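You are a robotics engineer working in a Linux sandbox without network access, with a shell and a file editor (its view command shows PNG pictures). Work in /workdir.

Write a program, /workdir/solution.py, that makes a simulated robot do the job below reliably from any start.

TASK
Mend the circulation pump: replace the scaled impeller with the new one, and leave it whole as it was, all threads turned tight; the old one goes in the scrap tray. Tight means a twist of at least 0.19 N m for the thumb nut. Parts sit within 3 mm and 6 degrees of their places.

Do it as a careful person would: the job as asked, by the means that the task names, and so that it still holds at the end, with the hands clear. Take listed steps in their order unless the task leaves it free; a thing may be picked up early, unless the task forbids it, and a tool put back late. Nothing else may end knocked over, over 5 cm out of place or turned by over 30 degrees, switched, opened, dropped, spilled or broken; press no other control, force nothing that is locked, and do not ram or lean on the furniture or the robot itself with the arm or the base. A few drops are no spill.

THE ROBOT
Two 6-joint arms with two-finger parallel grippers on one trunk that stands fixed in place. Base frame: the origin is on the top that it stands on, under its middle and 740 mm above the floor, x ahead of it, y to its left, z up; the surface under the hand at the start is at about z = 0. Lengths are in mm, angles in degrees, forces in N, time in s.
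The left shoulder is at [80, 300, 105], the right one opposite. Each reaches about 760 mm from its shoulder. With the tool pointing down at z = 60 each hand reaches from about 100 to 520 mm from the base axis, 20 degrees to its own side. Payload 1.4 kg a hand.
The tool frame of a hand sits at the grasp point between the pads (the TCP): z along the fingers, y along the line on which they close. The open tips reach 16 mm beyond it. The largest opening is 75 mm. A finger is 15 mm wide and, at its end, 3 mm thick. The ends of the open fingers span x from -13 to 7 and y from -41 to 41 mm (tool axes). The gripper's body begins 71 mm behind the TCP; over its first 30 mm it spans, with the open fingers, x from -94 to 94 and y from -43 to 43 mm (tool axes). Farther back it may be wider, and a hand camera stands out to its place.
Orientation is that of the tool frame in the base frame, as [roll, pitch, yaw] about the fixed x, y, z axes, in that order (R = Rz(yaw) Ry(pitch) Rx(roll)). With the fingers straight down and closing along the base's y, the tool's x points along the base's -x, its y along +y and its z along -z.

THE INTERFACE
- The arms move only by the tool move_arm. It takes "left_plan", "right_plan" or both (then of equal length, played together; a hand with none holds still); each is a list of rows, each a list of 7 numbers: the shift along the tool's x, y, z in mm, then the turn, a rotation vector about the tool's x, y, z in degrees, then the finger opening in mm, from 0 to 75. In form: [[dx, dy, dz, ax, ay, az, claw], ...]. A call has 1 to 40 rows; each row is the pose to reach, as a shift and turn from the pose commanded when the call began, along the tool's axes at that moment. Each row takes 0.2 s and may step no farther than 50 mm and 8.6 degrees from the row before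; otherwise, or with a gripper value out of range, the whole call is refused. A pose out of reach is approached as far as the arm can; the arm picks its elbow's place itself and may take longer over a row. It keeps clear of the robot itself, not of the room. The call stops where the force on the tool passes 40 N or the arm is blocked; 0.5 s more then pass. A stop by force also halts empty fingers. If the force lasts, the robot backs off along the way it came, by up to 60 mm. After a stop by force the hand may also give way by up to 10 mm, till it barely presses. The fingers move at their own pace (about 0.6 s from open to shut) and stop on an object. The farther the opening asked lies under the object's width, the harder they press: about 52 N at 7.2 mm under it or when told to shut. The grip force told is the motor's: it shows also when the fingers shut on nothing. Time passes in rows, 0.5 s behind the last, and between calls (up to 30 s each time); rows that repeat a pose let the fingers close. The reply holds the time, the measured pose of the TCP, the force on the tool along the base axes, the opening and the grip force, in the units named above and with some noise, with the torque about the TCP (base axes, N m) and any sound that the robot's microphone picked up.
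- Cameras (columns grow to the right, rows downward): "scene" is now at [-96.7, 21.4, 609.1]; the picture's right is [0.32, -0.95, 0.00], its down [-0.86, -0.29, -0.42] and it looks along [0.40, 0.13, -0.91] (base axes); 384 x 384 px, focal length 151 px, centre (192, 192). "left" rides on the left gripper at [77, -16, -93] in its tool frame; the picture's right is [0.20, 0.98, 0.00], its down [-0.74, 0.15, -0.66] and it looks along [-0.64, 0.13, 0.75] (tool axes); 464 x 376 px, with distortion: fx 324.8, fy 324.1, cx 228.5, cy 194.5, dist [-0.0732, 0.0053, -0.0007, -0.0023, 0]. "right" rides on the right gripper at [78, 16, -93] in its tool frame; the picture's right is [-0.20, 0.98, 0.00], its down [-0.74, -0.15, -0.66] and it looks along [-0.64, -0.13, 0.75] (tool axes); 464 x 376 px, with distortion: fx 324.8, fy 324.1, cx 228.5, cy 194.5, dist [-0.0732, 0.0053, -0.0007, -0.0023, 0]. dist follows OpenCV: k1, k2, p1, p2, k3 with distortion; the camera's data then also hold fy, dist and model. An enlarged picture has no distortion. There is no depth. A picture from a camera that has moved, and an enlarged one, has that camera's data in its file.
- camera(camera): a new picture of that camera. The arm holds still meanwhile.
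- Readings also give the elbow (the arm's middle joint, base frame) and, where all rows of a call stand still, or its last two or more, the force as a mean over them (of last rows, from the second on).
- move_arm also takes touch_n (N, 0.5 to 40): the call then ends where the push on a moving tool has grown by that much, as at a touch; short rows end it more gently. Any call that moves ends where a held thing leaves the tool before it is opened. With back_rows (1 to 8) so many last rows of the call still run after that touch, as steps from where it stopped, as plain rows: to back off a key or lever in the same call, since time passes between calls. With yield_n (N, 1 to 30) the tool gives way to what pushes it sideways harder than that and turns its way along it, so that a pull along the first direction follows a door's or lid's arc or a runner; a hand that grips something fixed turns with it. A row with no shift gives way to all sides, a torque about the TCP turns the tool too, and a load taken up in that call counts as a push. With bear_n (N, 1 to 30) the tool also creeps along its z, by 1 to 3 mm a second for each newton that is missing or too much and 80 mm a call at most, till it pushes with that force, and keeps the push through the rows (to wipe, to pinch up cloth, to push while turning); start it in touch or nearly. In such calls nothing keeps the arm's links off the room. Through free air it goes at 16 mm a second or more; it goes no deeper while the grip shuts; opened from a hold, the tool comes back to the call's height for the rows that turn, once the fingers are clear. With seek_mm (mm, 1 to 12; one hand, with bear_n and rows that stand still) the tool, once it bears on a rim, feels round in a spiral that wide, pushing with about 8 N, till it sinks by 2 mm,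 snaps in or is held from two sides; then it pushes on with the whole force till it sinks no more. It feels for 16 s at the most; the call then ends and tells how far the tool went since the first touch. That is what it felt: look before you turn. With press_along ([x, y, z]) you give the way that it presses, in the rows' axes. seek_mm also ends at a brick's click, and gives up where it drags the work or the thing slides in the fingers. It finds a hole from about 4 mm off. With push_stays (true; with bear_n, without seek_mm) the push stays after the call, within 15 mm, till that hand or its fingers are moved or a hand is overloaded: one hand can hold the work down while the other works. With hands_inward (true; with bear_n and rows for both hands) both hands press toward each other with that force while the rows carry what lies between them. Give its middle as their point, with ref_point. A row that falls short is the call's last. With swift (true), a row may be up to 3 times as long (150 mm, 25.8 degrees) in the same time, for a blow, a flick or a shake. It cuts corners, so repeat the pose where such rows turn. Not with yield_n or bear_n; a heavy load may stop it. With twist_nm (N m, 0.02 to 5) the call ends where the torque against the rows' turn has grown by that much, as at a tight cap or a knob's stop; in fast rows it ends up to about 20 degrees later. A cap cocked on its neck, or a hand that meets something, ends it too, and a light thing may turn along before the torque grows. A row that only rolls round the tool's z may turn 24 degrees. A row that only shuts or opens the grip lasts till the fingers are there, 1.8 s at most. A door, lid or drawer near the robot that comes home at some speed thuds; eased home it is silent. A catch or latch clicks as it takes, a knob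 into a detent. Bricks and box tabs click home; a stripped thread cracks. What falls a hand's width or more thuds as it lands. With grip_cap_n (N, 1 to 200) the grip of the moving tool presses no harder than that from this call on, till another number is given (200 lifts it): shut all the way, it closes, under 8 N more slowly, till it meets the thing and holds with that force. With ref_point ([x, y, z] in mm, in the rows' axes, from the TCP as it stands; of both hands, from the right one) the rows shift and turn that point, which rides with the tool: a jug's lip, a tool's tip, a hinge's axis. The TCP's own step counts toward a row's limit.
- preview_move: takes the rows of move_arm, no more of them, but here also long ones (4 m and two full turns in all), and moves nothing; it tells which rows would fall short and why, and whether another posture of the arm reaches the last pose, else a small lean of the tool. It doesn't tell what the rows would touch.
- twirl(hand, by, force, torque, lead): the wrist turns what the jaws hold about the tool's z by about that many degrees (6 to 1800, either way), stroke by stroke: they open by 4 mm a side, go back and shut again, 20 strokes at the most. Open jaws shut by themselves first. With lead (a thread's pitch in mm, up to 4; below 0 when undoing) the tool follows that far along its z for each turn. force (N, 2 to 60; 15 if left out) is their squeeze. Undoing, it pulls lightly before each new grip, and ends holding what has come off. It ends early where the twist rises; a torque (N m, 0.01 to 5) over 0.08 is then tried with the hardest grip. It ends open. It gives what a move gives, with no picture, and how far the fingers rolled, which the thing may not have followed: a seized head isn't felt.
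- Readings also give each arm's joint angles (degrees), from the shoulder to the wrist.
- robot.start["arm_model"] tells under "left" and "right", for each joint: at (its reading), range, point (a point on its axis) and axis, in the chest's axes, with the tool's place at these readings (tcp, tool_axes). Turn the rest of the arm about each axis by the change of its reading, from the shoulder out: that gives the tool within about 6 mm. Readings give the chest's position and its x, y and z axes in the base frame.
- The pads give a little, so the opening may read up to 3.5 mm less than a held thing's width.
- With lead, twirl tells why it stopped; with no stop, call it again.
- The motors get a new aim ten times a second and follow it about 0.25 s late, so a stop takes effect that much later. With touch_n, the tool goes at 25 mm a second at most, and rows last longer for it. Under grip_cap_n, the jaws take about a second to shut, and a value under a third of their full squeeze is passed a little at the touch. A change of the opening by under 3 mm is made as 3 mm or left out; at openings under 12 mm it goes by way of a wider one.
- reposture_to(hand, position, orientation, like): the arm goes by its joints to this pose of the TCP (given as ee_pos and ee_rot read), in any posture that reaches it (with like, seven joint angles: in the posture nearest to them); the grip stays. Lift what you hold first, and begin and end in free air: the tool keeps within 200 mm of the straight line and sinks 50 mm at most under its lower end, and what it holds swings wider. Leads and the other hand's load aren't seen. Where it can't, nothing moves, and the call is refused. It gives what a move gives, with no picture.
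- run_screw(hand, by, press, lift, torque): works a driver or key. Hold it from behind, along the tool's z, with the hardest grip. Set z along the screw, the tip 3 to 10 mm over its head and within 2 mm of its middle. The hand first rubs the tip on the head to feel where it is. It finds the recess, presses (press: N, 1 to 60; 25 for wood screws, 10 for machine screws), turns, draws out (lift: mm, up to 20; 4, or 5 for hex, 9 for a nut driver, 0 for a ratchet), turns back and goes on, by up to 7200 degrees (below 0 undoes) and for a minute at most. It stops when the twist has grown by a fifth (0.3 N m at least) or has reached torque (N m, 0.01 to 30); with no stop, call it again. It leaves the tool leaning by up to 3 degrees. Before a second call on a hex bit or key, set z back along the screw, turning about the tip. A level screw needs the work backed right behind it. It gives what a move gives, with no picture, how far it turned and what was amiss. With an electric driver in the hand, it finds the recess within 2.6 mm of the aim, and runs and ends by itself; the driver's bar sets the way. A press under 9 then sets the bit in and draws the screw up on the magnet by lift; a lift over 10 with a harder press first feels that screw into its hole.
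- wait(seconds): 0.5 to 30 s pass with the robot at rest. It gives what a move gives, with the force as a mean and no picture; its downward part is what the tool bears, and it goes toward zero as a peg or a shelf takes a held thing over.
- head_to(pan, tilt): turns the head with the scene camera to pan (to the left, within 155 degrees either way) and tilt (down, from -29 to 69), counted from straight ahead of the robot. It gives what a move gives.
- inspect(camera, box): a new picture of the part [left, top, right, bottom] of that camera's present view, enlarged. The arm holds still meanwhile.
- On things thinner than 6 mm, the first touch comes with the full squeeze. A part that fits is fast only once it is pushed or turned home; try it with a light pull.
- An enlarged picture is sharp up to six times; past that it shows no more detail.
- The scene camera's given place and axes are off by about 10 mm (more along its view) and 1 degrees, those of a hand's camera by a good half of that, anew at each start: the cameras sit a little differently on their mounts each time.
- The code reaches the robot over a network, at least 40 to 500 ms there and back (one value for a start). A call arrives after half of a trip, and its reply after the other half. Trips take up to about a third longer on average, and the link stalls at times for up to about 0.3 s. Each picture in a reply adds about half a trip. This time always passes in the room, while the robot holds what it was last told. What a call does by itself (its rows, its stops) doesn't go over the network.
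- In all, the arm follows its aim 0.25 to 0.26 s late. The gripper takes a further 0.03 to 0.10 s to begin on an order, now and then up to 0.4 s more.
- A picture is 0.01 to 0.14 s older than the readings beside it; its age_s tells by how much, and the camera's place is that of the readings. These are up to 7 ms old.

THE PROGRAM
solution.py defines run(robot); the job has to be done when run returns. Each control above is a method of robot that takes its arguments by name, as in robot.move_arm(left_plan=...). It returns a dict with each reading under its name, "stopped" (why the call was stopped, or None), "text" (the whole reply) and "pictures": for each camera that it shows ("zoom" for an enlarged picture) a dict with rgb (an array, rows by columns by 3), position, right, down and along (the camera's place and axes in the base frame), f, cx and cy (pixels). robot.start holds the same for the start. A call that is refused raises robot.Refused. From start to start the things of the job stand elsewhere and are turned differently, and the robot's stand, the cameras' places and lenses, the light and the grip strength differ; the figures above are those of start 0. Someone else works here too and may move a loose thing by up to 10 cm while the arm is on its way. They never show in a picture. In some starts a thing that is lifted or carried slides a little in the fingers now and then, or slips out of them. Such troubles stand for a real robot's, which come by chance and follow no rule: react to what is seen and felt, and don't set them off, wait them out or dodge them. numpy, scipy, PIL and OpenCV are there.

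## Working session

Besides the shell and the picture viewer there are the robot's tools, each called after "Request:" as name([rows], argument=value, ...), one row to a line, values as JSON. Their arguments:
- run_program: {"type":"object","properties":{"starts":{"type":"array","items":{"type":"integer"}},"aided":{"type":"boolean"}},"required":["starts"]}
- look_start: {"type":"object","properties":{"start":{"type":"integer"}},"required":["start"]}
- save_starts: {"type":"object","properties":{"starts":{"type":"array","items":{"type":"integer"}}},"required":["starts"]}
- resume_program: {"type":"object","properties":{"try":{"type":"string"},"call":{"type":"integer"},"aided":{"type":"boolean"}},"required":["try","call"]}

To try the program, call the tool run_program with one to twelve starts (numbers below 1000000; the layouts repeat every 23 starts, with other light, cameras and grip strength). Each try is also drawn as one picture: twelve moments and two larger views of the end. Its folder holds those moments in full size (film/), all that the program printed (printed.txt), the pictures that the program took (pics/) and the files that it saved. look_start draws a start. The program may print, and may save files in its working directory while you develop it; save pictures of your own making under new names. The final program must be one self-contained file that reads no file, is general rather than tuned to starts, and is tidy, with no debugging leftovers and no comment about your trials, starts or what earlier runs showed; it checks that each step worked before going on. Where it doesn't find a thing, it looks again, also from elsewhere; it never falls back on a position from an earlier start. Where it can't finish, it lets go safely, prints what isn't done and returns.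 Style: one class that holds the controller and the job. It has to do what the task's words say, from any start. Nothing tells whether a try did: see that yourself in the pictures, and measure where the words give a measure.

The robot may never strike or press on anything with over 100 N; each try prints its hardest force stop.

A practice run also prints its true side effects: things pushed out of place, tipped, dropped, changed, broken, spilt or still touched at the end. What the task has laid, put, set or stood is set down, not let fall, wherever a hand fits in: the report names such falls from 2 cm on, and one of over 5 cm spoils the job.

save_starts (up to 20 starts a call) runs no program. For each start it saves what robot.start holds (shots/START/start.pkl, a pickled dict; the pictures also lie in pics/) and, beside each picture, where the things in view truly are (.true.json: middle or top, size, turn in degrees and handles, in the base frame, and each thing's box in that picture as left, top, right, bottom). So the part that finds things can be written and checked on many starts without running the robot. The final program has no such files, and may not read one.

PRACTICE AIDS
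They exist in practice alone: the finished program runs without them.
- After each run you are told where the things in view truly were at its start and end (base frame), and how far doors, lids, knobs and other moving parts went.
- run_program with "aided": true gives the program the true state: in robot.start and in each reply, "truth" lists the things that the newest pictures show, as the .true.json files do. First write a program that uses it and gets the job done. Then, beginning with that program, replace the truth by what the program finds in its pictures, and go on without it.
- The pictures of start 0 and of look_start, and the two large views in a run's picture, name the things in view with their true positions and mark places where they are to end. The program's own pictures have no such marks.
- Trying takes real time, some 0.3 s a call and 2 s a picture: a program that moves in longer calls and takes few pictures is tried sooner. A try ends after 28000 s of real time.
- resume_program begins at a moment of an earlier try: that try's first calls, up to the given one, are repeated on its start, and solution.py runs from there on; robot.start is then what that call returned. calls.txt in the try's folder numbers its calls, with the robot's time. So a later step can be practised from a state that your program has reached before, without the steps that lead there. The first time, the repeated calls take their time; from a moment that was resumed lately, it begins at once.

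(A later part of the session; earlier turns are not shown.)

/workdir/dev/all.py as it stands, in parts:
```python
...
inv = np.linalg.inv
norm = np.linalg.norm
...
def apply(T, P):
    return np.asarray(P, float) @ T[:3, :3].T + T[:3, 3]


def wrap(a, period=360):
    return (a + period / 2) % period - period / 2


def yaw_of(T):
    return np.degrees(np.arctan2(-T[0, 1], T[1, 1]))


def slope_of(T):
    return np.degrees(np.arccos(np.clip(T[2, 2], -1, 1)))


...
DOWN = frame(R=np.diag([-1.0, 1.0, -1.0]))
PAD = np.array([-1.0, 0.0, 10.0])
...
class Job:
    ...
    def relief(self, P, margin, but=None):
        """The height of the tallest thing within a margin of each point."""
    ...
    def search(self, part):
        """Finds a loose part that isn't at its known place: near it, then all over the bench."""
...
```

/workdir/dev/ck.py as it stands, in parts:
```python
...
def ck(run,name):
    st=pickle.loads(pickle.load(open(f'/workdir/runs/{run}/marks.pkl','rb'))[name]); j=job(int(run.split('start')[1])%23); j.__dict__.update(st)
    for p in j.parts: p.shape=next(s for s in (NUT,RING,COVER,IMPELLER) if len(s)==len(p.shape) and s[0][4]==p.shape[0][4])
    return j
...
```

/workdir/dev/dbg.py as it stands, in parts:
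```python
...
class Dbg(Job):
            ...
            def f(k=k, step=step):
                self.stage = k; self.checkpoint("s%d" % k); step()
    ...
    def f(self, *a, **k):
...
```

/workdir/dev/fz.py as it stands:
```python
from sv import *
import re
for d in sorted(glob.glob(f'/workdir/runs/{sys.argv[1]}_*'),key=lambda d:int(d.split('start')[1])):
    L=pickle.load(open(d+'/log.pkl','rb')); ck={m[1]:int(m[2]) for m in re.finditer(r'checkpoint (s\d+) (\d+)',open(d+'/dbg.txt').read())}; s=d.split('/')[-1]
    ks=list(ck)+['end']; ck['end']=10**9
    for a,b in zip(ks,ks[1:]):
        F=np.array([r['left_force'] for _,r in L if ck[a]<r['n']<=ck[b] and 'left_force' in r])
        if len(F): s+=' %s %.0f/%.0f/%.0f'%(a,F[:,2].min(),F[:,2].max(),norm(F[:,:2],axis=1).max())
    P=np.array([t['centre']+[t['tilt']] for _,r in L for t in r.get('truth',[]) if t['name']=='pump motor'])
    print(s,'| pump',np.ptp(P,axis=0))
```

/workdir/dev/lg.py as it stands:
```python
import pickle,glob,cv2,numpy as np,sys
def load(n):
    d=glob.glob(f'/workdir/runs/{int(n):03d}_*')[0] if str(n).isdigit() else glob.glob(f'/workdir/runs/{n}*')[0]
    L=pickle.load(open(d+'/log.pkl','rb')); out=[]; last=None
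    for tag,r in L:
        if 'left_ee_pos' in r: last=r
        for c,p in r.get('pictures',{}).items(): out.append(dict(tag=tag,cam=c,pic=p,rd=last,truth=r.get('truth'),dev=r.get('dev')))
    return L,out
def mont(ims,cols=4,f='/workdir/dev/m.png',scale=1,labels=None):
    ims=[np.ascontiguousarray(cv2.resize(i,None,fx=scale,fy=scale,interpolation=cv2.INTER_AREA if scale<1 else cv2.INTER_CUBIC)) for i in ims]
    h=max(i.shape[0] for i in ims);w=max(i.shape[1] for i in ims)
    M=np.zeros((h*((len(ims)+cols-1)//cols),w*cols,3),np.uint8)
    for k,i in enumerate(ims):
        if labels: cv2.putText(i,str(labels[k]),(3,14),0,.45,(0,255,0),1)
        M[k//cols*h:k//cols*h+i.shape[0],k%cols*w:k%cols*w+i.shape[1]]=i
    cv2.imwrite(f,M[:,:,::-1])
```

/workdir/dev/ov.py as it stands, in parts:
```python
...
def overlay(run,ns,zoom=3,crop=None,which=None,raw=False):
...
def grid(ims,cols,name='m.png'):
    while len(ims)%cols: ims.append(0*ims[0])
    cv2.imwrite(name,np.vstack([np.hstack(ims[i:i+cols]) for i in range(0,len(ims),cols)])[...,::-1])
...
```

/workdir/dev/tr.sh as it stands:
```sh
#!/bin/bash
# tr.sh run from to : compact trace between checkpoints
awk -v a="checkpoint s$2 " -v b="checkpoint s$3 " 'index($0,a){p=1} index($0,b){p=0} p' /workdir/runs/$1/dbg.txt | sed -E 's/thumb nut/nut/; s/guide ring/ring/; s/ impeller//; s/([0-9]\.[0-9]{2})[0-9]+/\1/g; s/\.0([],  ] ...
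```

```bash
cd /workdir/dev; cat > ins.py <<'E'
# ins.py runs... : slide_to results of every insertion
import sys,glob,re
rows={}
for run in sys.argv[1:]:
  for d in sorted(glob.glob(f'/workdir/runs/{run}_*'),key=lambda d:int(d.split('start')[1])):
    cur=None
    for l in open(d+'/dbg.txt'):
        s=l.strip()
        if s.startswith('> insert'): cur=s.split('/')[0][9:]; o=''; nw=0
        elif cur and s.startswith('< watch'): nw+=1
        elif cur and s.startswith('< slide_to'):
            w=s.split(); z=re.search(r'true \[.*?, .*?, (.*?)\]',s); o+=' %.1f(%s)'%(float([x for x in w[2:6] if '.' in x][0]),z[1][:-2] if z else '')
        elif cur and s.startswith('< gauge'): o+=' g'+(s.split('rise')[-1].strip() if 'rise' in s else '?')+' tilt'+re.search(r'tilt (\d+)',s)[1]
        elif cur and s.startswith('< insert'):
            rows.setdefault(cur,[]).append('%s:w%d%s'%(d.split('start')[1],nw,o)); cur=None
for k,v in rows.items(): print(k); print(' | '.join(v))
E
python ins.py 019; python fz.py 019 | cut -c1-250
```

```text
new impeller
1:w5 2.0(98) -0.7(82) g1.1 tilt1 | 2:w3 6.1(101) 2.6(98) 0.5(82) g1.0 tilt1 | 3:w5 3.5(99) 0.5(82) g1.8 tilt0 | 4:w3 2.0(98) -0.3(82) g0.7 tilt1 | 5:w3 0.4(98) -1.8(82) g0.8 tilt1 | 6:w3 2.2(99) -2.0(82) g1.3 tilt0 | 8:w4 2.9(100) -2.0(82) g1.5 tilt1 | 10:w4 3.2(100) -0.3(82) g1.7 tilt1 | 11:w5 4.2(102) 5.8(104) 1.7(100) -4.7(82) g0.5 tilt1 | 12:w3 3.5(100) -0.4(83) g1.3 tilt2 | 16:w4 4.4(102) 6.2(104) 2.9(101) -2.0(82) g1.0 tilt0 | 22:w3 1.1(98) -1.2(83) g1.1 tilt1
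guide ring
1:w7 0.1(88) 8.0(88) g0.3 tilt0 | 2:w5 0.1(88) 8.0(88) g0.0 tilt0 | 3:w4 -0.1(89) 8.0(88) g0.0 tilt0 | 4:w1 | 4:w5 0.4(88) 8.0(88) g0.2 tilt0 | 5:w6 -0.2(88) 8.0(88) g0.0 tilt0 | 6:w4 0.1(88) 8.0(88) g0.6 tilt0 | 8:w3 0.2(88) 8.0(88) g0.0 tilt0 | 10:w3 1.0(89) 8.0(88) g0.4 tilt0 | 11:w4 0.4(88) 8.0(88) g0.0 tilt0 | 12:w4 0.0(88) 8.0(88) g0.9 tilt0 | 16:w3 0.1(88) 8.0(88) g0.3 tilt0 | 22:w3 -0.4(88) 8.0(88) g0.0 tilt0
cover
1:w6 -1.9(126) 8.0(106) g1.4 tilt0 | 2:w4 -1.5(128) 8.0(106) g0.9 tilt0 | 3:w6 0.1(128) 8.0(106) g0.5 tilt0 | 4:w5 0.9(130) 8.0(106) g0.7 tilt0 | 5:w1 | 5:w5 6.6(138) 6.0(137) 6.4(137) 6.5(137) 6.3(137) 6.2(137) 6.0(138) | 5:w7 5.9(137) 6.0(137) 6.3(138) 5.9(137) 5.9(139) 5.4(137) 6.0(137) | 5:w6 5.9(136) -0.3(128) 8.0(106) g0.4 tilt0 | 6:w5 -2.4(126) 8.0(105) g1.4 tilt0 | 8:w6 -0.1(129) 8.0(106) g0.3 tilt0 | 10:w7 0.1(129) 8.0(106) g1.2 tilt0 | 11:w5 -2.2(126) 8.0(105) g0.6 tilt0 | 12:w4 0.6(129) 8.0(106) g0.0 tilt0 | 16:w5 0.1(129) 8.0(105) g0.8 tilt0 | 22:w6 -1.8(128) 8.0(106) g0.9 tilt0
thumb nut
1:w5 3.8(121) 4.0(121) 0.3(117) 8.0(115) g6.5 tilt0 | 1:w4 -0.2(115) 8.0(115) g5.9 tilt0 | 2:w4 0.4(115) 8.0(115) g5.1 tilt0 | 2:w6 0.2(116) 8.0(115) g6.3 tilt0 | 3:w4 2.8(121) 8.0(122) g? tilt0 | 4:w4 -0.6(115) 8.0(115) g5.4 tilt0 | 4:w3 0.2(116) 8.0(115) g5.3 tilt0 | 5:w3 -1.4(115) 8.0(115) g5.2 tilt0 | 6:w5 -0.5(115) 8.0(115) g4.8 tilt0 | 6:w6 7.0(121) 0.8(115) 8.0(115) g4.6 tilt0 | 8:w5 0.8(117) 8.0(115) g5.5 tilt0 | 8:w3 0.6(117) 8.0(115) g5.1 tilt0 | 10:w3 0.6(115) 8.0(115) g7.3 tilt0 | 10:w4 -1.6(115) 8.0(115) g4.8 tilt0 | 11:w4 -0.5(116) 8.0(115) g4.5 tilt0 | 11:w4 0.3(115) 8.0(115) g5.9 tilt0 | 12:w6 -0.9(116) 8.0(115) g4.0 tilt0 | 12:w4 -0.0(117) 8.0(115) g5.2 tilt0 | 16:w3 -0.3(115) 8.0(115) g5.0 tilt0 | 16:w3 0.9(115) 8.0(115) g5.0 tilt0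 | 22:w5 -1.3(115) 8.0(115) g6.1 tilt0 | 22:w4 8.2(121) 2.1(115) 8.0(115) g5.6 tilt0 | 22:w4 1.5(115) 8.0(115) g5.5 tilt0
019_start1 s0 -2/1/3 s1 -3/6/5 s2 -4/6/7 s3 -5/6/5 s4 -3/5/4 s5 -13/5/7 s6 -2/18/8 s7 -2/5/6 s8 -3/5/5 s9 -4/7/6 s10 -3/6/8 s11 -1/2/3 | pump [0. 0. 0. 0.]
019_start2 s0 -3/1/3 s1 -2/5/5 s2 -2/6/4 s3 -3/6/3 s4 -1/7/3 s5 -14/7/5 s6 -3/22/5 s7 -2/8/3 s8 -3/8/4 s9 -3/10/6 s10 -3/7/6 s11 -2/1/3 | pump [0. 1. 0. 0.]
019_start3 s0 -1/2/3 s1 -3/5/5 s2 -3/5/8 s3 -3/6/5 s4 -2/6/2 s5 -16/6/4 s6 -2/19/8 s7 -2/7/5 s8 -3/7/4 s9 -4/9/7 | pump [0. 0. 0. 0.]
019_start4 s0 -2/0/2 s1 -2/7/4 s2 -3/6/6 s3 -3/5/4 s4 -3/6/5 s5 -11/7/3 s6 -2/18/7 s7 -2/7/3 s8 -2/11/4 s9 -3/7/5 s10 -3/10/5 s11 -1/1/1 | pump [0. 1. 0. 0.]
019_start5 s0 -3/2/5 s1 -3/6/7 s2 -3/6/5 s3 -4/7/4 s4 -2/7/5 s5 -16/6/4 s6 -1/18/4 s7 -2/6/4 s8 -4/9/5 s9 -2/8/6 s10 -2/2/3 | pump [0. 1. 0. 0.]
019_start6 s0 -2/2/5 s1 -4/7/8 s2 -4/8/8 s3 -4/7/6 s4 -2/5/5 s5 -14/7/7 s6 -2/19/7 s7 -2/6/3 s8 -3/11/7 s9 -3/7/10 s10 -5/9/9 s11 -2/1/2 | pump [0. 0. 0. 0.]
019_start8 s0 -2/2/2 s1 -3/4/8 s2 -2/7/4 s3 -2/7/3 s4 -2/5/4 s5 -13/8/4 s6 -2/19/3 s7 -2/9/3 s8 -3/8/4 s9 -3/9/7 s10 -3/8/7 s11 -3/1/5 | pump [0. 1. 0. 0.]
019_start10 s0 -2/3/4 s1 -3/7/6 s2 -3/5/5 s3 -3/7/3 s4 -2/6/5 s5 -10/8/4 s6 -2/16/7 s7 -1/7/3 s8 -2/9/5 s9 -4/7/6 s10 -3/9/7 s11 -0/0/2 | pump [0. 0. 0. 0.]
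019_start11 s0 -3/2/7 s1 -3/7/7 s2 -5/10/8 s3 -2/4/4 s4 -2/6/6 s5 -13/7/7 s6 -5/17/10 s7 -2/8/7 s8 -3/5/7 s9 -4/6/6 s10 -3/8/8 s11 1/3/4 | pump [2. 0. 0. 0.]
019_start12 s0 -4/5/7 s1 -2/4/4 s2 -2/5/5 s3 -4/4/3 s4 -2/6/4 s5 -16/7/7 s6 -2/20/7 s7 -3/10/4 s8 -2/9/3 s9 -2/7/6 s10 -3/6/7 s11 -3/1/6 | pump [2. 0. 0. 0.]
019_start16 s0 -3/2/4 s1 -3/6/6 s2 -2/7/4 s3 -2/7/3 s4 -1/4/2 s5 -10/5/4 s6 -2/20/4 s7 -2/8/2 s8 -2/10/7 s9 -3/10/9 s10 -3/12/4 s11 -4/1/3 | pump [0. 0. 0. 0.]
019_start22 s0 -3/1/4 s1 -2/7/5 s2 -3/3/8 s3 -2/5/3 s4 -3/7/5 s5 -16/6/7 s6 -1/14/5 s7 -2/9/3 s8 -2/7/3 s9 -3/11/4 s10 -12/8/7 s11 -2/1/3 | pump [0. 1. 0. 0.]
```

```bash
cd /workdir/dev
cat > ev.py <<'E'
# ev.py runs : changes of the held part's true pose in the hand between pictures
from sv import *
for run in sys.argv[1:]:
  for d in sorted(glob.glob(f'/workdir/runs/{run}_*'),key=lambda d:int(d.split('start')[1])):
    L=pickle.load(open(d+'/log.pkl','rb')); last=None; rd=None; out=[]
    for tag,r in L:
        if 'left_ee_pos' in r:
            rd=r
            if r['left_gripper_force']<5: last=None
        if not r.get('dev') or rd['left_gripper_force']<5 or 'truth' not in r: continue
        T=r['dev']['tool']; p=apply(T,PAD)
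        c=[t for t in r['truth'] if t['name'] in('thumb nut','pump cover','guide ring','new impeller','scaled impeller')]
        if not c: continue
        t=min(c,key=lambda t:norm(np.array(t['centre'])-p))
        now=(t['name'],np.array(t['centre'])-p,wrap(t['yaw']-yaw_of(T)),t['tilt'],r['n'],slope_of(T@DOWN))
        if last and last[0]==now[0]:
            dz=now[1][2]-last[1][2]; dy=wrap(now[2]-last[2]); dt=now[3]-last[3]
            if abs(dz)>3 or abs(dy)>2.5 or (abs(dt)>2.5 and abs(now[5]-last[5])<2): out.append('%s %d-%d dz%.1f dyaw%.1f tilt%d>%d'%(now[0],last[4],now[4],dz,dy,last[3],now[3]))
        last=now
    print(d.split('/')[-1],out)
E
python ev.py 017 019
```

```text
017_start0 ['scaled impeller 251-253 dz-4.3 dyaw-0.3 tilt0>1']
017_start7 ['guide ring 232-234 dz-5.8 dyaw0.6 tilt0>2', 'guide ring 338-340 dz6.7 dyaw-0.4 tilt0>1']
017_start9 ['scaled impeller 249-251 dz-3.9 dyaw-2.3 tilt0>23']
017_start14 ['thumb nut 182-184 dz-4.0 dyaw0.6 tilt0>2', 'thumb nut 639-641 dz-0.9 dyaw0.4 tilt0>3']
017_start16 ['pump cover 240-242 dz-6.3 dyaw5.5 tilt0>1', 'new impeller 331-333 dz5.6 dyaw-0.1 tilt0>0', 'pump cover 479-481 dz6.0 dyaw0.3 tilt0>1']
017_start20 []
019_start1 []
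019_start2 []
019_start3 []
019_start4 []
019_start5 ['pump cover 218-221 dz-0.4 dyaw-3.2 tilt0>1', 'guide ring 246-249 dz-6.3 dyaw-2.5 tilt0>0', 'scaled impeller 285-287 dz-3.1 dyaw0.2 tilt1>6', 'pump cover 417-419 dz1.4 dyaw5.6 tilt1>0', 'pump cover 594-599 dz0.3 dyaw2.8 tilt0>1']
019_start6 []
019_start8 ['new impeller 316-318 dz3.2 dyaw0.6 tilt0>0', 'thumb nut 580-582 dz3.5 dyaw0.2 tilt1>1']
019_start10 ['scaled impeller 294-296 dz-4.9 dyaw2.9 tilt0>5', 'guide ring 384-386 dz0.6 dyaw-3.9 tilt0>0', 'thumb nut 590-595 dz-0.4 dyaw-4.9 tilt0>0']
019_start11 ['scaled impeller 298-300 dz-3.8 dyaw0.3 tilt1>7', 'new impeller 333-335 dz-3.1 dyaw0.6 tilt0>2']
019_start12 []
019_start16 ['thumb nut 124-127 dz-7.7 dyaw0.6 tilt0>1', 'pump cover 242-245 dz-5.6 dyaw-0.5 tilt0>2', 'new impeller 341-343 dz5.1 dyaw0.4 tilt0>1', 'pump cover 475-477 dz6.5 dyaw0.2 tilt0>0', 'thumb nut 527-529 dz8.1 dyaw0.4 tilt1>1']
019_start22 ['new impeller 323-325 dz3.1 dyaw-0.5 tilt0>1', 'guide ring 371-373 dz3.2 dyaw-0.2 tilt0>1']
```

```bash
cd /workdir/dev; tail -22 /workdir/runs/019_start3/dbg.txt | cut -c1-200; tail -5 /workdir/runs/019_start5/dbg.txt | cut -c1-200;  ./tr.sh 019_start6 10 11 | grep -v "scan\|fit " | cut -c1-190 | head -14; grep -h "let_go bench" /workdir/runs/019_*/dbg.txt | awk '{print $4,$5}' | tr '\n' ';'
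```

```text
          scan [(0.21, [488.0, 328.0], 169), (0.17, [480.0, 332.0], 169), (0.16, [458.0, 356.0], 169), (0.16, [440.0, 366.0], 169)]
          fit 580 pump23 0.79 [-9.3 -2.2 -4.9 -1.6  0.8  0.2]
          scan [(0.72, [336.0, 460.0], 169), (0.7, [190.0, 268.0], 169), (0.49, [330.0, 452.0], 169), (0.47, [182.0, 264.0], 169)]
         < glance   r192 az-13 z158.8 s0 t0 w75.0 F[1.0, -0.7, 0.7] 
          scan [(0.09, [240.0, 272.0], 169), (0.09, [240.0, 308.0], 169), (0.09, [216.0, 298.0], 169), (0.08, [234.0, 316.0], 169)]
         < glance   r256 az29 z160.4 s0 t0 w75.0 F[-2.2, -0.5, -1.4] 
          scan [(0.77, [340.0, 462.0], 169), (0.37, [336.0, 470.0], 169), (0.34, [338.0, 454.0], 169), (0.33, [346.0, 468.0], 169)]
         < glance   r191 az-16 z159.8 s0 t0 w75.0 F[-0.5, -0.5, -0.9] 
          scan [(0.09, [226.0, 314.0], 169), (0.08, [208.0, 272.0], 169), (0.08, [210.0, 292.0], 169), (0.08, [230.0, 288.0], 169)]
          fit 594 pump23 0.55 [-11.4  -3.5  -7.4  -0.9   0.6   0.3]
          scan [(0.71, [190.0, 270.0], 169), (0.67, [338.0, 462.0], 169), (0.53, [332.0, 456.0], 169), (0.48, [408.0, -84.0], 169)]
         < glance   r192 az-13 z160.9 s0 t0 w75.0 F[0.6, -0.5, 0.9] 
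          scan [(0.09, [238.0, 268.0], 169), (0.09, [240.0, 308.0], 169), (0.09, [234.0, 316.0], 169), (0.09, [238.0, 278.0], 169)]
         < glance   r261 az30 z160.3 s0 t0 w75.0 F[-1.8, -1.3, -1.4] 
          scan [(0.74, [340.0, 464.0], 169), (0.36, [336.0, 456.0], 169), (0.3, [348.0, 460.0], 169), (0.29, [338.0, 472.0], 169)]
         < glance   r465 az-48 z162.8 s0 t21 w75.0 F[-2.8, 3.5, -3.9] 
          scan [(0.69, [402.0, -100.0], 169), (0.3, [404.0, -108.0], 169), (0.27, [394.0, -98.0], 169), (0.2, [410.0, -102.0], 169)]
          fit 600 nut 0.65 [-0.3  0.8  3.   0.1  0.1  0. ]
      < search   r465 az-48 z162.8 s0 t21 w75.0 F[-2.8, 3.5, -3.9] | true [196.0, 274.0, 8.0] tilt 0 yaw 76.0 err [ 206.2 -374.8    3. ]
   < gauge thumb nut/pump  r465 az-48 z162.8 s0 t21 w75.0 F[-2.8, 3.5, -3.9] | true [196.0, 274.0, 8.0] tilt 0 yaw 76.0 err [ 206.2 -374.8    3. ]
< insert   r465 az-48 z162.8 s0 t21 w75.0 F[-2.8, 3.5, -3.9] | true [196.0, 274.0, 8.0] tilt 0 yaw 76.0 err [ 206.2 -374.8    3. ]
> take thumb nut/bench pump call 600 t 726.4
       fit 763 nut 0.44 [-5.4 -4.8  1.4 -0.1 -0.1  0. ]
       fit 763 nut 0.63 [ -2.3 -10.   -5.8  12.7 -10.2   0. ]
   < search   r189 az45 z158.4 s-0 t3 w74.4 F[0.1, 0.4, -0.4] | true [219.0, 441.0, 13.0] tilt 90 yaw 163.0 err [  3.   13.5 -10.5]
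< take   r189 az45 z158.4 s-0 t3 w74.4 F[0.1, 0.4, -0.4] | true [219.0, 441.0, 13.0] tilt 90 yaw 163.0 err [  3.   13.5 -10.5]
> take thumb nut/bench pump call 763 t 1065.5
== checkpoint s10 609 775.4
> take nut/bench pump call 609 t 775.4
 < sight nut/bench True r212 az-41 z41.8 s5 t11 w39.4 F[-0.6,0.4,1.6]  [221,255,8] t0 y173 err [ 0.7 -5.6 1.6]
< take r212 az-41 z41.8 s5 t11 w39.4 F[-0.6,0.4,1.6]  [221,255,8] t0 y173 err [ 0.7 -5.6 1.6]
> take nut/bench pump call 612 t 779.6
 body in the way [218.79 250.24 20.71]
 body in the way [219.13 250.96 20.71]
 < sight nut/bench True r165 az-21 z45.1 s21 t11 w39.4 F[0.7,-2.2,0.8]  [221,262,8] t0 y174 err [ 1. -3.2 0.7]
 ! 619 787 None ["left hand out of reach,approached as far as the arm can row 3 (row 3: the arm would meet the robot's body; short by 8 mm and 1 degrees)"]
< take r160 az-19 z23.1 s20 t11 w39.4 F[0.5,0.1,-0.1]  [221,262,8] t0 y174 err [ 1. -3.2 0.7]
> take nut/bench pump call 619 t 787.0
 body in the way [219.29 260.26 19.74]
 body in the way [219.76 260.9 19.74]
 body in the way [218.43 260.74 19.37]
r269 az2;r329 az2;r255 az-54;r270 az18;r390 az34;r435 az-6;r268 az34;r390 az-30;r238 az-50;r239 az-66;r270 az2;r266 az30;r239 az-66;r403 az-2;r267 az14;r358 az6;r401 az86;r315 az42;r389 az66;r236 az-6;r386 az66;r206 az-74;r297 az22;r209 az2;r299 az-10;r206 az-50;r346 az18;r243 az22;r252 az-70;r227 az-50;r326 az-42;r326 az30;r254 az22;r222 az-38;r298 az34;r361 az34;r376 az-30;r207 az37;r217 az24;r309 az30;r208 az42;r270 az14;r387 az-46;r269 az-42;r210 az-38;r240 az-6;r297 az22;r418 az-10;r298 az38;r223 az26;r374 az-26;
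```

```bash
cd /workdir/dev; python - <<'E'
from ov import *
a=overlay('019_start4',[356,380],3,crop=100,raw=True)+overlay('019_start5',[754,759],3,crop=100,raw=True)+overlay('019_start5',[733],3,crop=100,raw=True)+overlay('019_start16',[341],3,crop=100,raw=True)
grid(a,3)
E
```

```text
(no output)
```

View /workdir/dev/m.png

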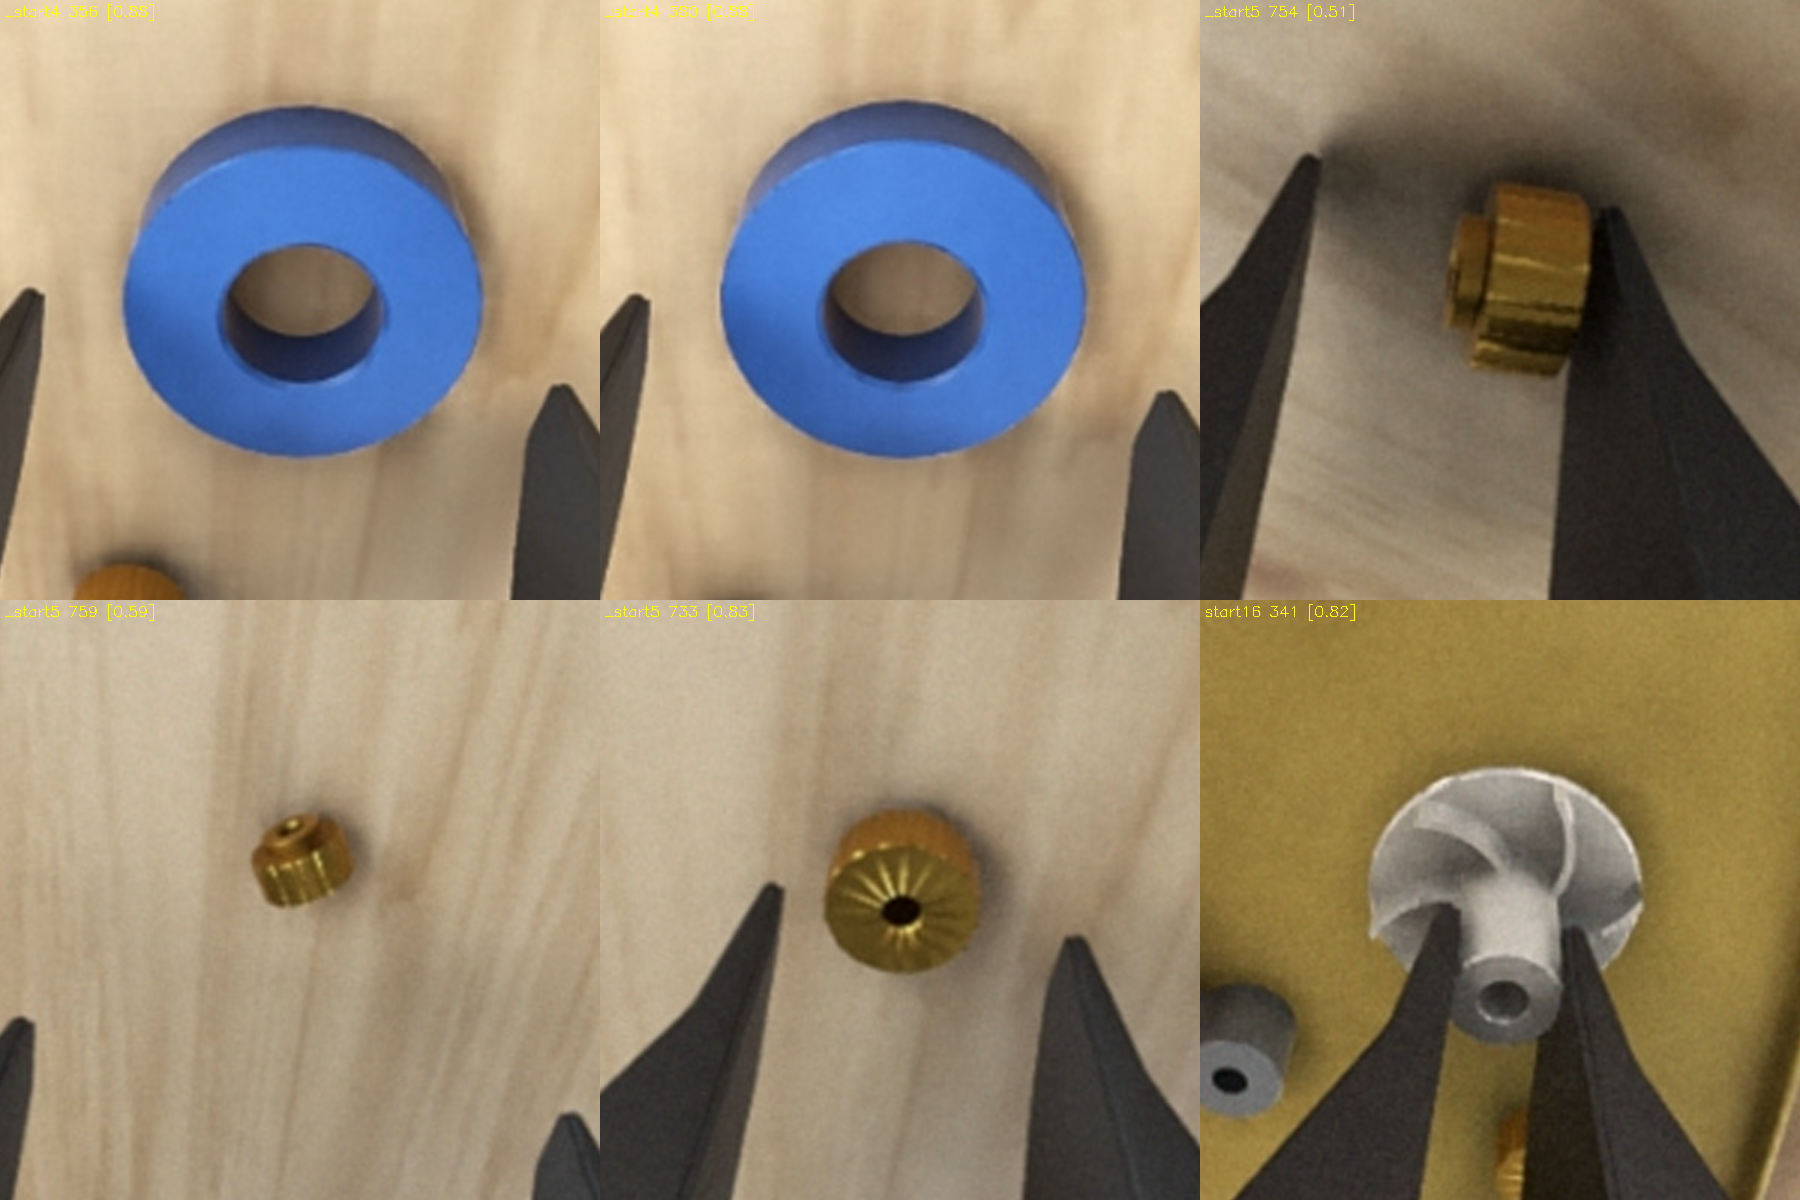

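```bash
cd /workdir/dev; cat > mv.py <<'E'
# mv.py runs : things that moved while not in the hand
from sv import *
for run in sys.argv[1:]:
  for d in sorted(glob.glob(f'/workdir/runs/{run}_*'),key=lambda d:int(d.split('start')[1])):
    L=pickle.load(open(d+'/log.pkl','rb')); seen={}; out=[]; grips=[]
    for tag,r in L:
        if 'left_ee_pos' in r and r['left_gripper_force']>5:
            p=np.array(r['left_ee_pos']); seen={k:v for k,v in seen.items() if norm(v[0]-p)>45}; grip=p
        elif 'left_ee_pos' in r: grip=None
        ts=r.get('truth',[])
        for t in ts:
            c=np.array(t['centre']); name=t['name']
            if grip is not None and norm(c-grip)<45: continue
            if name=='thumb nut':
                if c[2]>50: continue
                ks=[k for k in seen if k.startswith('nut')]
                others=[np.array(u['centre']) for u in ts if u['name']==name and u is not t]
                ks=[k for k in ks if norm(seen[k][0]-c)<125 and all(norm(seen[k][0]-o)>5 for o in others)]
                name=min(ks,key=lambda k:norm(seen[k][0]-c)) if ks else 'nut%d'%r['n']
            if name in seen and norm(seen[name][0]-c)>4: out.append('%s %d-%d %s>%s r%.0f yaw%+.0f'%(name,seen[name][1],r['n'],seen[name][0].astype(int),c.astype(int),norm(c[:2]-(60,300)),wrap(t['yaw']-seen[name][2])))
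            seen[name]=(c,r['n'],t['yaw'])
    print(d.split('/')[-1],out)
E
python mv.py 017 019
```

```text
Traceback (most recent call last):
  File "/workdir/dev/mv.py", line 12, in <module>
    c=np.array(t['centre']); name=t['name']
               ~^^^^^^^^^^
KeyError: 'centre'
```

```bash
cd /workdir/dev; sed -i "s/ts=r.get('truth',\[\])/ts=[t for t in r.get('truth',[]) if 'centre' in t] if tag!='overview' else []/" mv.py; python mv.py 017 019
```

```text
017_start0 []
017_start7 []
017_start9 []
017_start14 []Traceback (most recent call last):
  File "/workdir/dev/mv.py", line 21, in <module>
    seen[name]=(c,r['n'],t['yaw'])
                         ~^^^^^^^
KeyError: 'yaw'
```

```bash
cd /workdir/dev; sed -i "s/if 'centre' in t\]/if 'centre' in t and 'yaw' in t]/" mv.py; python mv.py 017 019
```

```text
017_start0 []
017_start7 []
017_start9 []
017_start14 []
017_start16 ['nut131 504-505 [329 402   8]>[359 471   8] r344 yaw+1']
017_start20 []
019_start1 []
019_start2 []
019_start3 []
019_start4 ['guide ring 370-371 [215 422  12]>[212 419   9] r193 yaw+0']
019_start5 ['nut198 749-750 [215 435   8]>[218 441  13] r212 yaw-9']
019_start6 ['nut229 610-611 [223 174   8]>[222 243   8] r172 yaw+2', 'nut229 611-612 [222 243   8]>[221 255   8] r167 yaw+0', 'nut229 612-613 [221 255   8]>[221 262   8] r165 yaw+1']
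019_start8 ['nut199 562-563 [310 481   8]>[373 532   8] r390 yaw-2', 'nut199 563-564 [373 532   8]>[376 535   8] r394 yaw+0']
019_start10 []
019_start11 []
019_start12 ['nut199 556-557 [461 279  11]>[464 285   8] r404 yaw-4', 'nut199 560-561 [464 285   8]>[464 292   9] r404 yaw+3']
019_start16 []
019_start22 ['nut204 566-567 [390 418   8]>[391 415  11] r350 yaw-1', 'nut204 567-568 [391 415  11]>[391 423   8] r353 yaw-11']
```

```bash
cd /workdir/dev; cat ck.py; python - <<'E'
from sv import *
import re
for d in sorted(glob.glob('/workdir/runs/019_*'),key=lambda d:int(d.split('start')[1])):
    m=pickle.loads(pickle.load(open(d+'/marks.pkl','rb'))['s1']); t=m['truth']
    s=d.split('/')[-1]
    for k,n in(('leaflet','leaflet'),('scrap_tray','scrap tray'),('parts_tray','parts tray')):
        P=m[k]; s+=' | %s %s'%(k,None if P is None else ((P[:2,3]-t[n]['centre'][:2]).round(),round(wrap(yaw_of(P)-t[n]['yaw'],90))))
    sc=[l.strip()[:60] for l in open(d+'/dbg.txt').read().split('checkpoint s1')[0].split('\n') if ' scan' in l]
    print(s,[re.search(r'\((0\.\d+)',x)[1] for x in sc], m['offsets'].round(1))
E
```

```text
from sv import *
def ck(run,name):
    st=pickle.loads(pickle.load(open(f'/workdir/runs/{run}/marks.pkl','rb'))[name]); j=job(int(run.split('start')[1])%23); j.__dict__.update(st)
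    for p in j.parts: p.shape=next(s for s in (NUT,RING,COVER,IMPELLER) if len(s)==len(p.shape) and s[0][4]==p.shape[0][4])
    return j
def desc(j,T): return 'r%3.0f az%.0f s%4.0f t%2.0f'%(j.radius(apply(T,PAD)),j.azimuth(apply(T,PAD)),wrap(yaw_of(T)-j.azimuth(apply(T,PAD))),slope_of(T@DOWN))
019_start1 | leaflet (array([19., 11.]), -1) | scrap_tray (array([15.,  3.]), 1) | parts_tray (array([9., 4.]), 1) ['0.35', '0.29', '0.72', '0.69', '0.61', '0.62', '0.75'] [-0.  -0.3 -0.  -3.   0.3 -1.7]
019_start2 | leaflet (array([18.,  9.]), 1) | scrap_tray (array([11.,  5.]), 1) | parts_tray (array([14.,  1.]), -1) ['0.39', '0.23', '0.77', '0.85', '0.6', '0.68', '0.53'] [-0.  -0.4 -0.2 -3.2  0.2 -0.2]
019_start3 | leaflet (array([ 5., -1.]), 1) | scrap_tray (array([ 0., -5.]), -1) | parts_tray (array([-8., -8.]), 1) ['0.43', '0.32', '0.8', '0.68', '0.56', '0.76', '0.72'] [ 0.  -0.5  0.4  0.1 -1.1  2.3]
019_start4 | leaflet (array([ 2., -1.]), -1) | scrap_tray (array([-3., -3.]), 0) | parts_tray (array([-4.,  1.]), -1) ['0.41', '0.31', '0.86', '0.82', '0.72', '0.52', '0.78'] [-0.  -0.1 -0.1 -0.1 -0.9  0.2]
019_start5 | leaflet (array([2., 5.]), 1) | scrap_tray (array([4., 5.]), 1) | parts_tray (array([-1.,  8.]), 0) ['0.42', '0.32', '0.77', '0.9', '0.69', '0.7', '0.79'] [ 0.  -0.7  0.6 -1.1  2.3 -0.3]
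019_start6 | leaflet (array([5., 2.]), 1) | scrap_tray (array([ 3., -4.]), 0) | parts_tray (array([-1., -4.]), 1) ['0.48', '0.26', '0.9', '0.8', '0.47', '0.72', '0.81'] [ 0.  -0.3  0.3 -0.8 -0.4  5.5]
019_start8 | leaflet (array([-8.,  9.]), 1) | scrap_tray (array([-13.,   2.]), 1) | parts_tray (array([-17.,   6.]), 0) ['0.52', '0.32', '0.89', '0.83', '0.78', '0.72', '0.72'] [-0.  -0.5  0.8  2.4  1.3 -1.5]
019_start10 | leaflet (array([ 5., -9.]), 1) | scrap_tray (array([-2.,  5.]), 0) | parts_tray (array([ 5., -7.]), -1) ['0.43', '0.29', '0.85', '0.71', '0.69', '0.69', '0.73'] [ 0.  -0.2 -0.2 -2.  -0.1  2.5]
019_start11 | leaflet (array([-15.,   2.]), 1) | scrap_tray (array([-20.,  -1.]), 1) | parts_tray (array([-17.,  -1.]), 1) ['0.4', '0.32', '0.88', '0.85', '0.61', '0.66', '0.78'] [-0.   0.3  0.8  3.5  0.1  1.2]
019_start12 | leaflet (array([11., 12.]), 0) | scrap_tray (array([3., 7.]), 1) | parts_tray (array([ 3., 11.]), 2) ['0.38', '0.33', '0.87', '0.96', '0.64', '0.72', '0.66'] [-0.  -0.4  0.4 -0.2  2.8  2.1]
019_start16 | leaflet (array([-5.,  8.]), 0) | scrap_tray (array([-8.,  2.]), 1) | parts_tray (array([-7.,  4.]), 1) ['0.39', '0.26', '0.87', '0.29', '0.77', '0.86', '0.28', '0.77', '0.85', '0.53', '0.42', '0.77', '0.7'] [ 0.  -0.3  0.7  0.3  1.4  0.1]
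019_start22 | leaflet (array([-14., -18.]), -1) | scrap_tray (array([-18.,  -7.]), -1) | parts_tray (array([ -2., -17.]), -2) ['0.45', '0.33', '0.83', '0.91', '0.45', '0.73', '0.65'] [ 0.  -0.4  0.5  0.8 -4.2  1.8]
```

```bash
cd /workdir/dev; python - <<'E'
from ck import *
from ov import *
j=ck('019_start3','s9'); print(j.leaflet[:3,3],yaw_of(j.leaflet), apply(inv(j.leaflet),(402,-100,0)), j.relief(np.array([[402,-100,18.]]),0))
a=overlay('019_start3',[600,582],2)
grid(a,2)
E
```

```text
[560.  10.   0.] -134.0 [188.88 -37.24   0.  ] [0.]
```

View /workdir/dev/m.png

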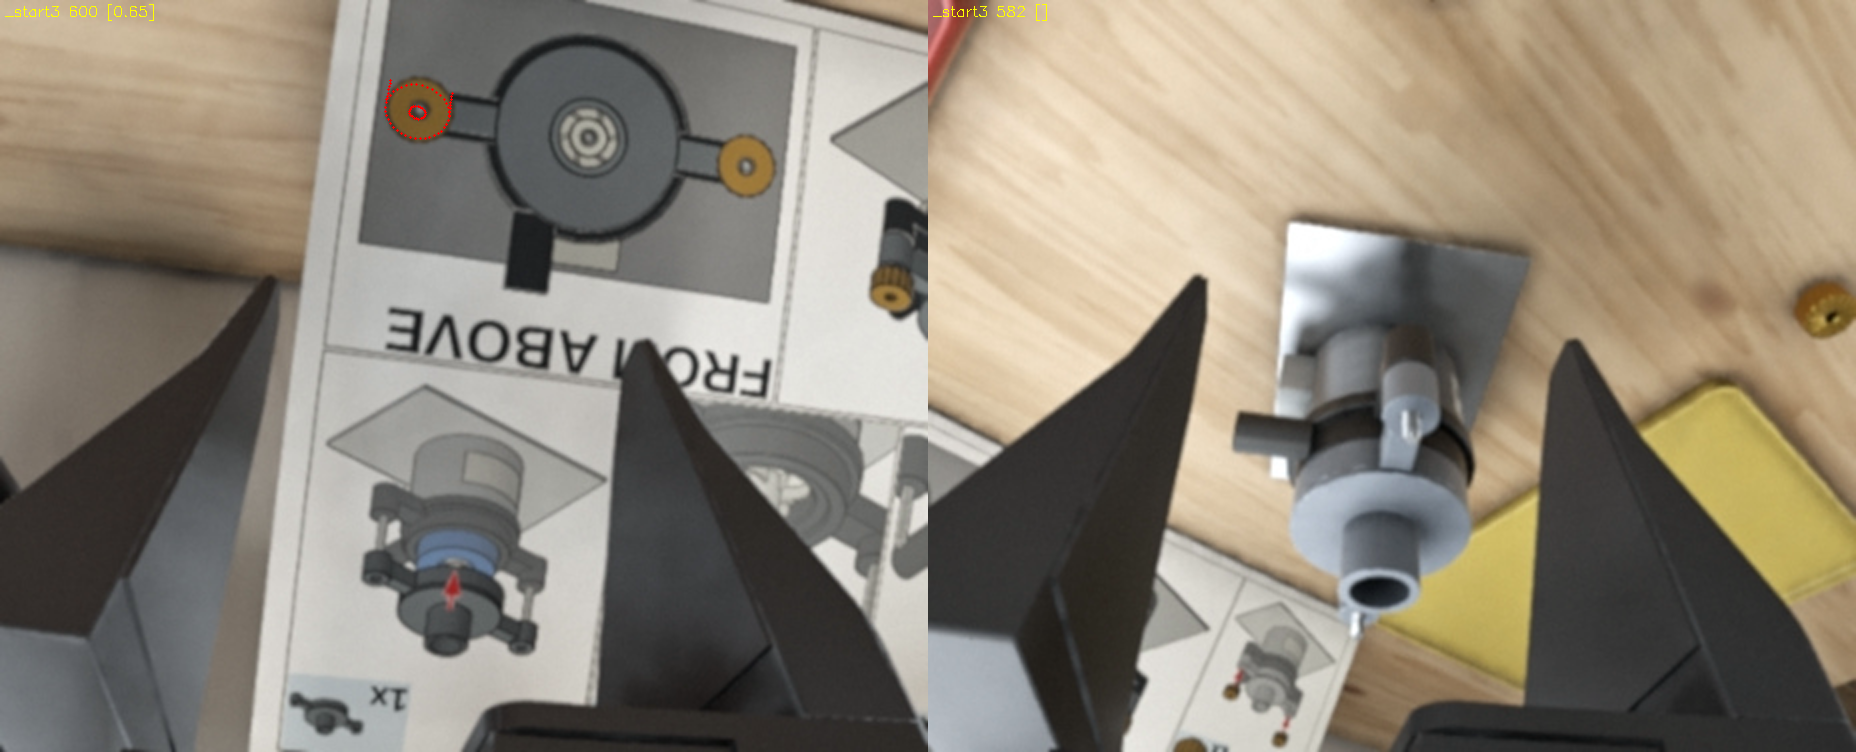

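```bash
cd /workdir/dev
g(){ awk -v a=$2 -v b=$3 '$1=="fit" && $2>=a && $2<=b && $3!~/pump/ || ($1=="<" && $2=="watch" && p){print} $1=="fit"{p=($2>=a && $2<=b)}' /workdir/runs/019_start$1/dbg.txt | sed -E 's/ +/ /g; s/F\[[^]]*\]//; s/\.0([], ])/\1/g' | cut -c1-150; echo; }; g 5 218 221; g 5 246 249; g 5 285 287;g 5 594 599; g 10 294 296; g 10 384 391; g 10 588 600
```

```text
 fit 218 cover 0.63 [-0.3 0.4 0.1 0.4 -0.1 0.2]
 < watch True r295 az-23 z156.6 s-45 t12 w30.8  | true [329, 181, 147] tilt 0 yaw -166 err [ 3.4 4.7 -0.7]
 fit 221 cover 0.53 [-0.3 1.9 0.1 -0.3 0.3 1. ]
 < watch True r271 az14 z66 s29 t13 w30.4  | true [320, 357, 56] tilt 1 yaw -58 err [ 2.4 7.1 -0.4]

 fit 246 ring 0.87 [ 0.7 -0.5 -1.3 -0.3 -0.6 -0. ]
 < watch True r295 az-22 z133.6 s0 t0 w56.4  | true [330, 180, 130] tilt 0 yaw -166 err [ 3.9 6.9 -1.1]
 fit 249 ring 0.78 [ 0.6 -0.5 -5.3 -0.3 -0.2 -0. ]
 < watch True r391 az-46 z46.9 s60 t1 w56  | true [329, 15, 37] tilt 0 yaw -132 err [4. 4.5 1.2]

 fit 285 imp 0.68 [ 0.9 -0.6 -0.8 0.2 0. -0. ]
 < watch True r295 az-22 z147.3 s0 t7 w14.8  | true [329, 182, 139] tilt 1 yaw -165 err [ 4.9 5.3 -1.2]

 fit 594 cover 0.49 [-0.1 -0.5 -0.7 0.3 0.2 -0.3]
 fit 594 cover 0.51 [-0.2 1.7 0.9 1.3 0. 6.5]
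 fit 594 cover 0.32 [-0.4 8.9 1.8 0.2 -0.9 0.7]
 fit 594 cover 0.40 [-1.2 -0.4 1.1 -6.2 0.5 6.5]
 fit 594 cover 0.32 [ 0.6 11.2 0.8 0.1 0.2 8.2]
 fit 594 cover 0.28 [-0.6 -6.6 -0.8 -1.8 0.9 6.4]
 < watch True r296 az-23 z149.4 s-55 t6 w30.8  | true [329, 180, 140] tilt 0 yaw -160 err [ 4.4 5.5 -1.1]
 fit 599 cover 0.45 [ 0.1 1.9 0.6 0.9 0. -0.9]
 fit 599 cover 0.66 [0.2 1.9 0.6 0.3 0.2 8.3]
 fit 599 cover 0.38 [ 0.3 1.4 2.6 2.8 -0.5 0.5]
 fit 599 cover 0.39 [-0.2 -1.7 -1. -4.4 1.3 -0.5]
 fit 599 cover 0.33 [ 1.7 9.2 0.6 1.8 -0.9 0.3]
 fit 599 cover 0.26 [-1.6 -7.8 0.9 -0.2 0.3 -0.4]
 < watch True r298 az-23 z150.2 s-55 t5 w30.4  | true [331, 180, 141] tilt 1 yaw -157 err [ 4.1 7. -0. ]

 fit 294 imp 0.80 [ 0.3 -0.2 0.2 0.1 0.2 0. ]
 < watch True r295 az-5 z144.7 s-0 t6 w14.6  | true [343, 275, 137] tilt 0 yaw -144 err [10.6 -3. -0.6]

 fit 384 ring 0.78 [ 0.7 -0.5 -0.6 -0.1 -0.7 0. ]
 < watch True r388 az-30 z39.2 s0 t1 w56.9  | true [387, 106, 37] tilt 0 yaw -169 err [10.3 -2.6 -0.1]
 fit 386 ring 0.84 [ 0.2 -0.2 -0.1 -0.1 -0.3 -0. ]
 < watch True r292 az-5 z131.5 s0 t1 w56.6  | true [343, 274, 130] tilt 0 yaw -148 err [ 9.4 -1.3 -0.2]
 fit 391 ring 0.85 [-0. -0. 0.3 0.2 -0.1 -0. ]
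 < watch True r292 az-5 z109.8 s0 t1 w56.6  | true [343, 275, 108] tilt 0 yaw -148 err [ 9.1 -1.9 0.4]

 fit 588 nut 0.93 [ 0.1 -0.2 -0.6 -0. 0.1 0. ]
 < watch True r430 az-6 z32.2 s45 t1 w25  | true [478, 257, 31] tilt 1 yaw -176 err [10.2 -2.8 0.6]
 fit 590 nut 0.83 [ 0.3 -0.2 -0.8 0. 0.2 0. ]
 < watch True r248 az-16 z145 s-0 t1 w25  | true [290, 235, 145] tilt 0 yaw 130 err [ 9.5 -2.8 -0.7]
 fit 595 nut 0.88 [ 0.3 -0. -1.5 0.2 0.2 0. ]
 < watch True r246 az-16 z131.4 s-0 t0 w24.7  | true [287, 235, 131] tilt 0 yaw 125 err [10.3 -2. -1. ]
 fit 600 nut 0.80 [ 0.3 0. -1.4 0.2 0.2 0. ]
 < watch True r247 az-16 z126.8 s-0 t0 w24.7  | true [288, 236, 126] tilt 0 yaw 125 err [10.8 -2.2 -0.6]
```

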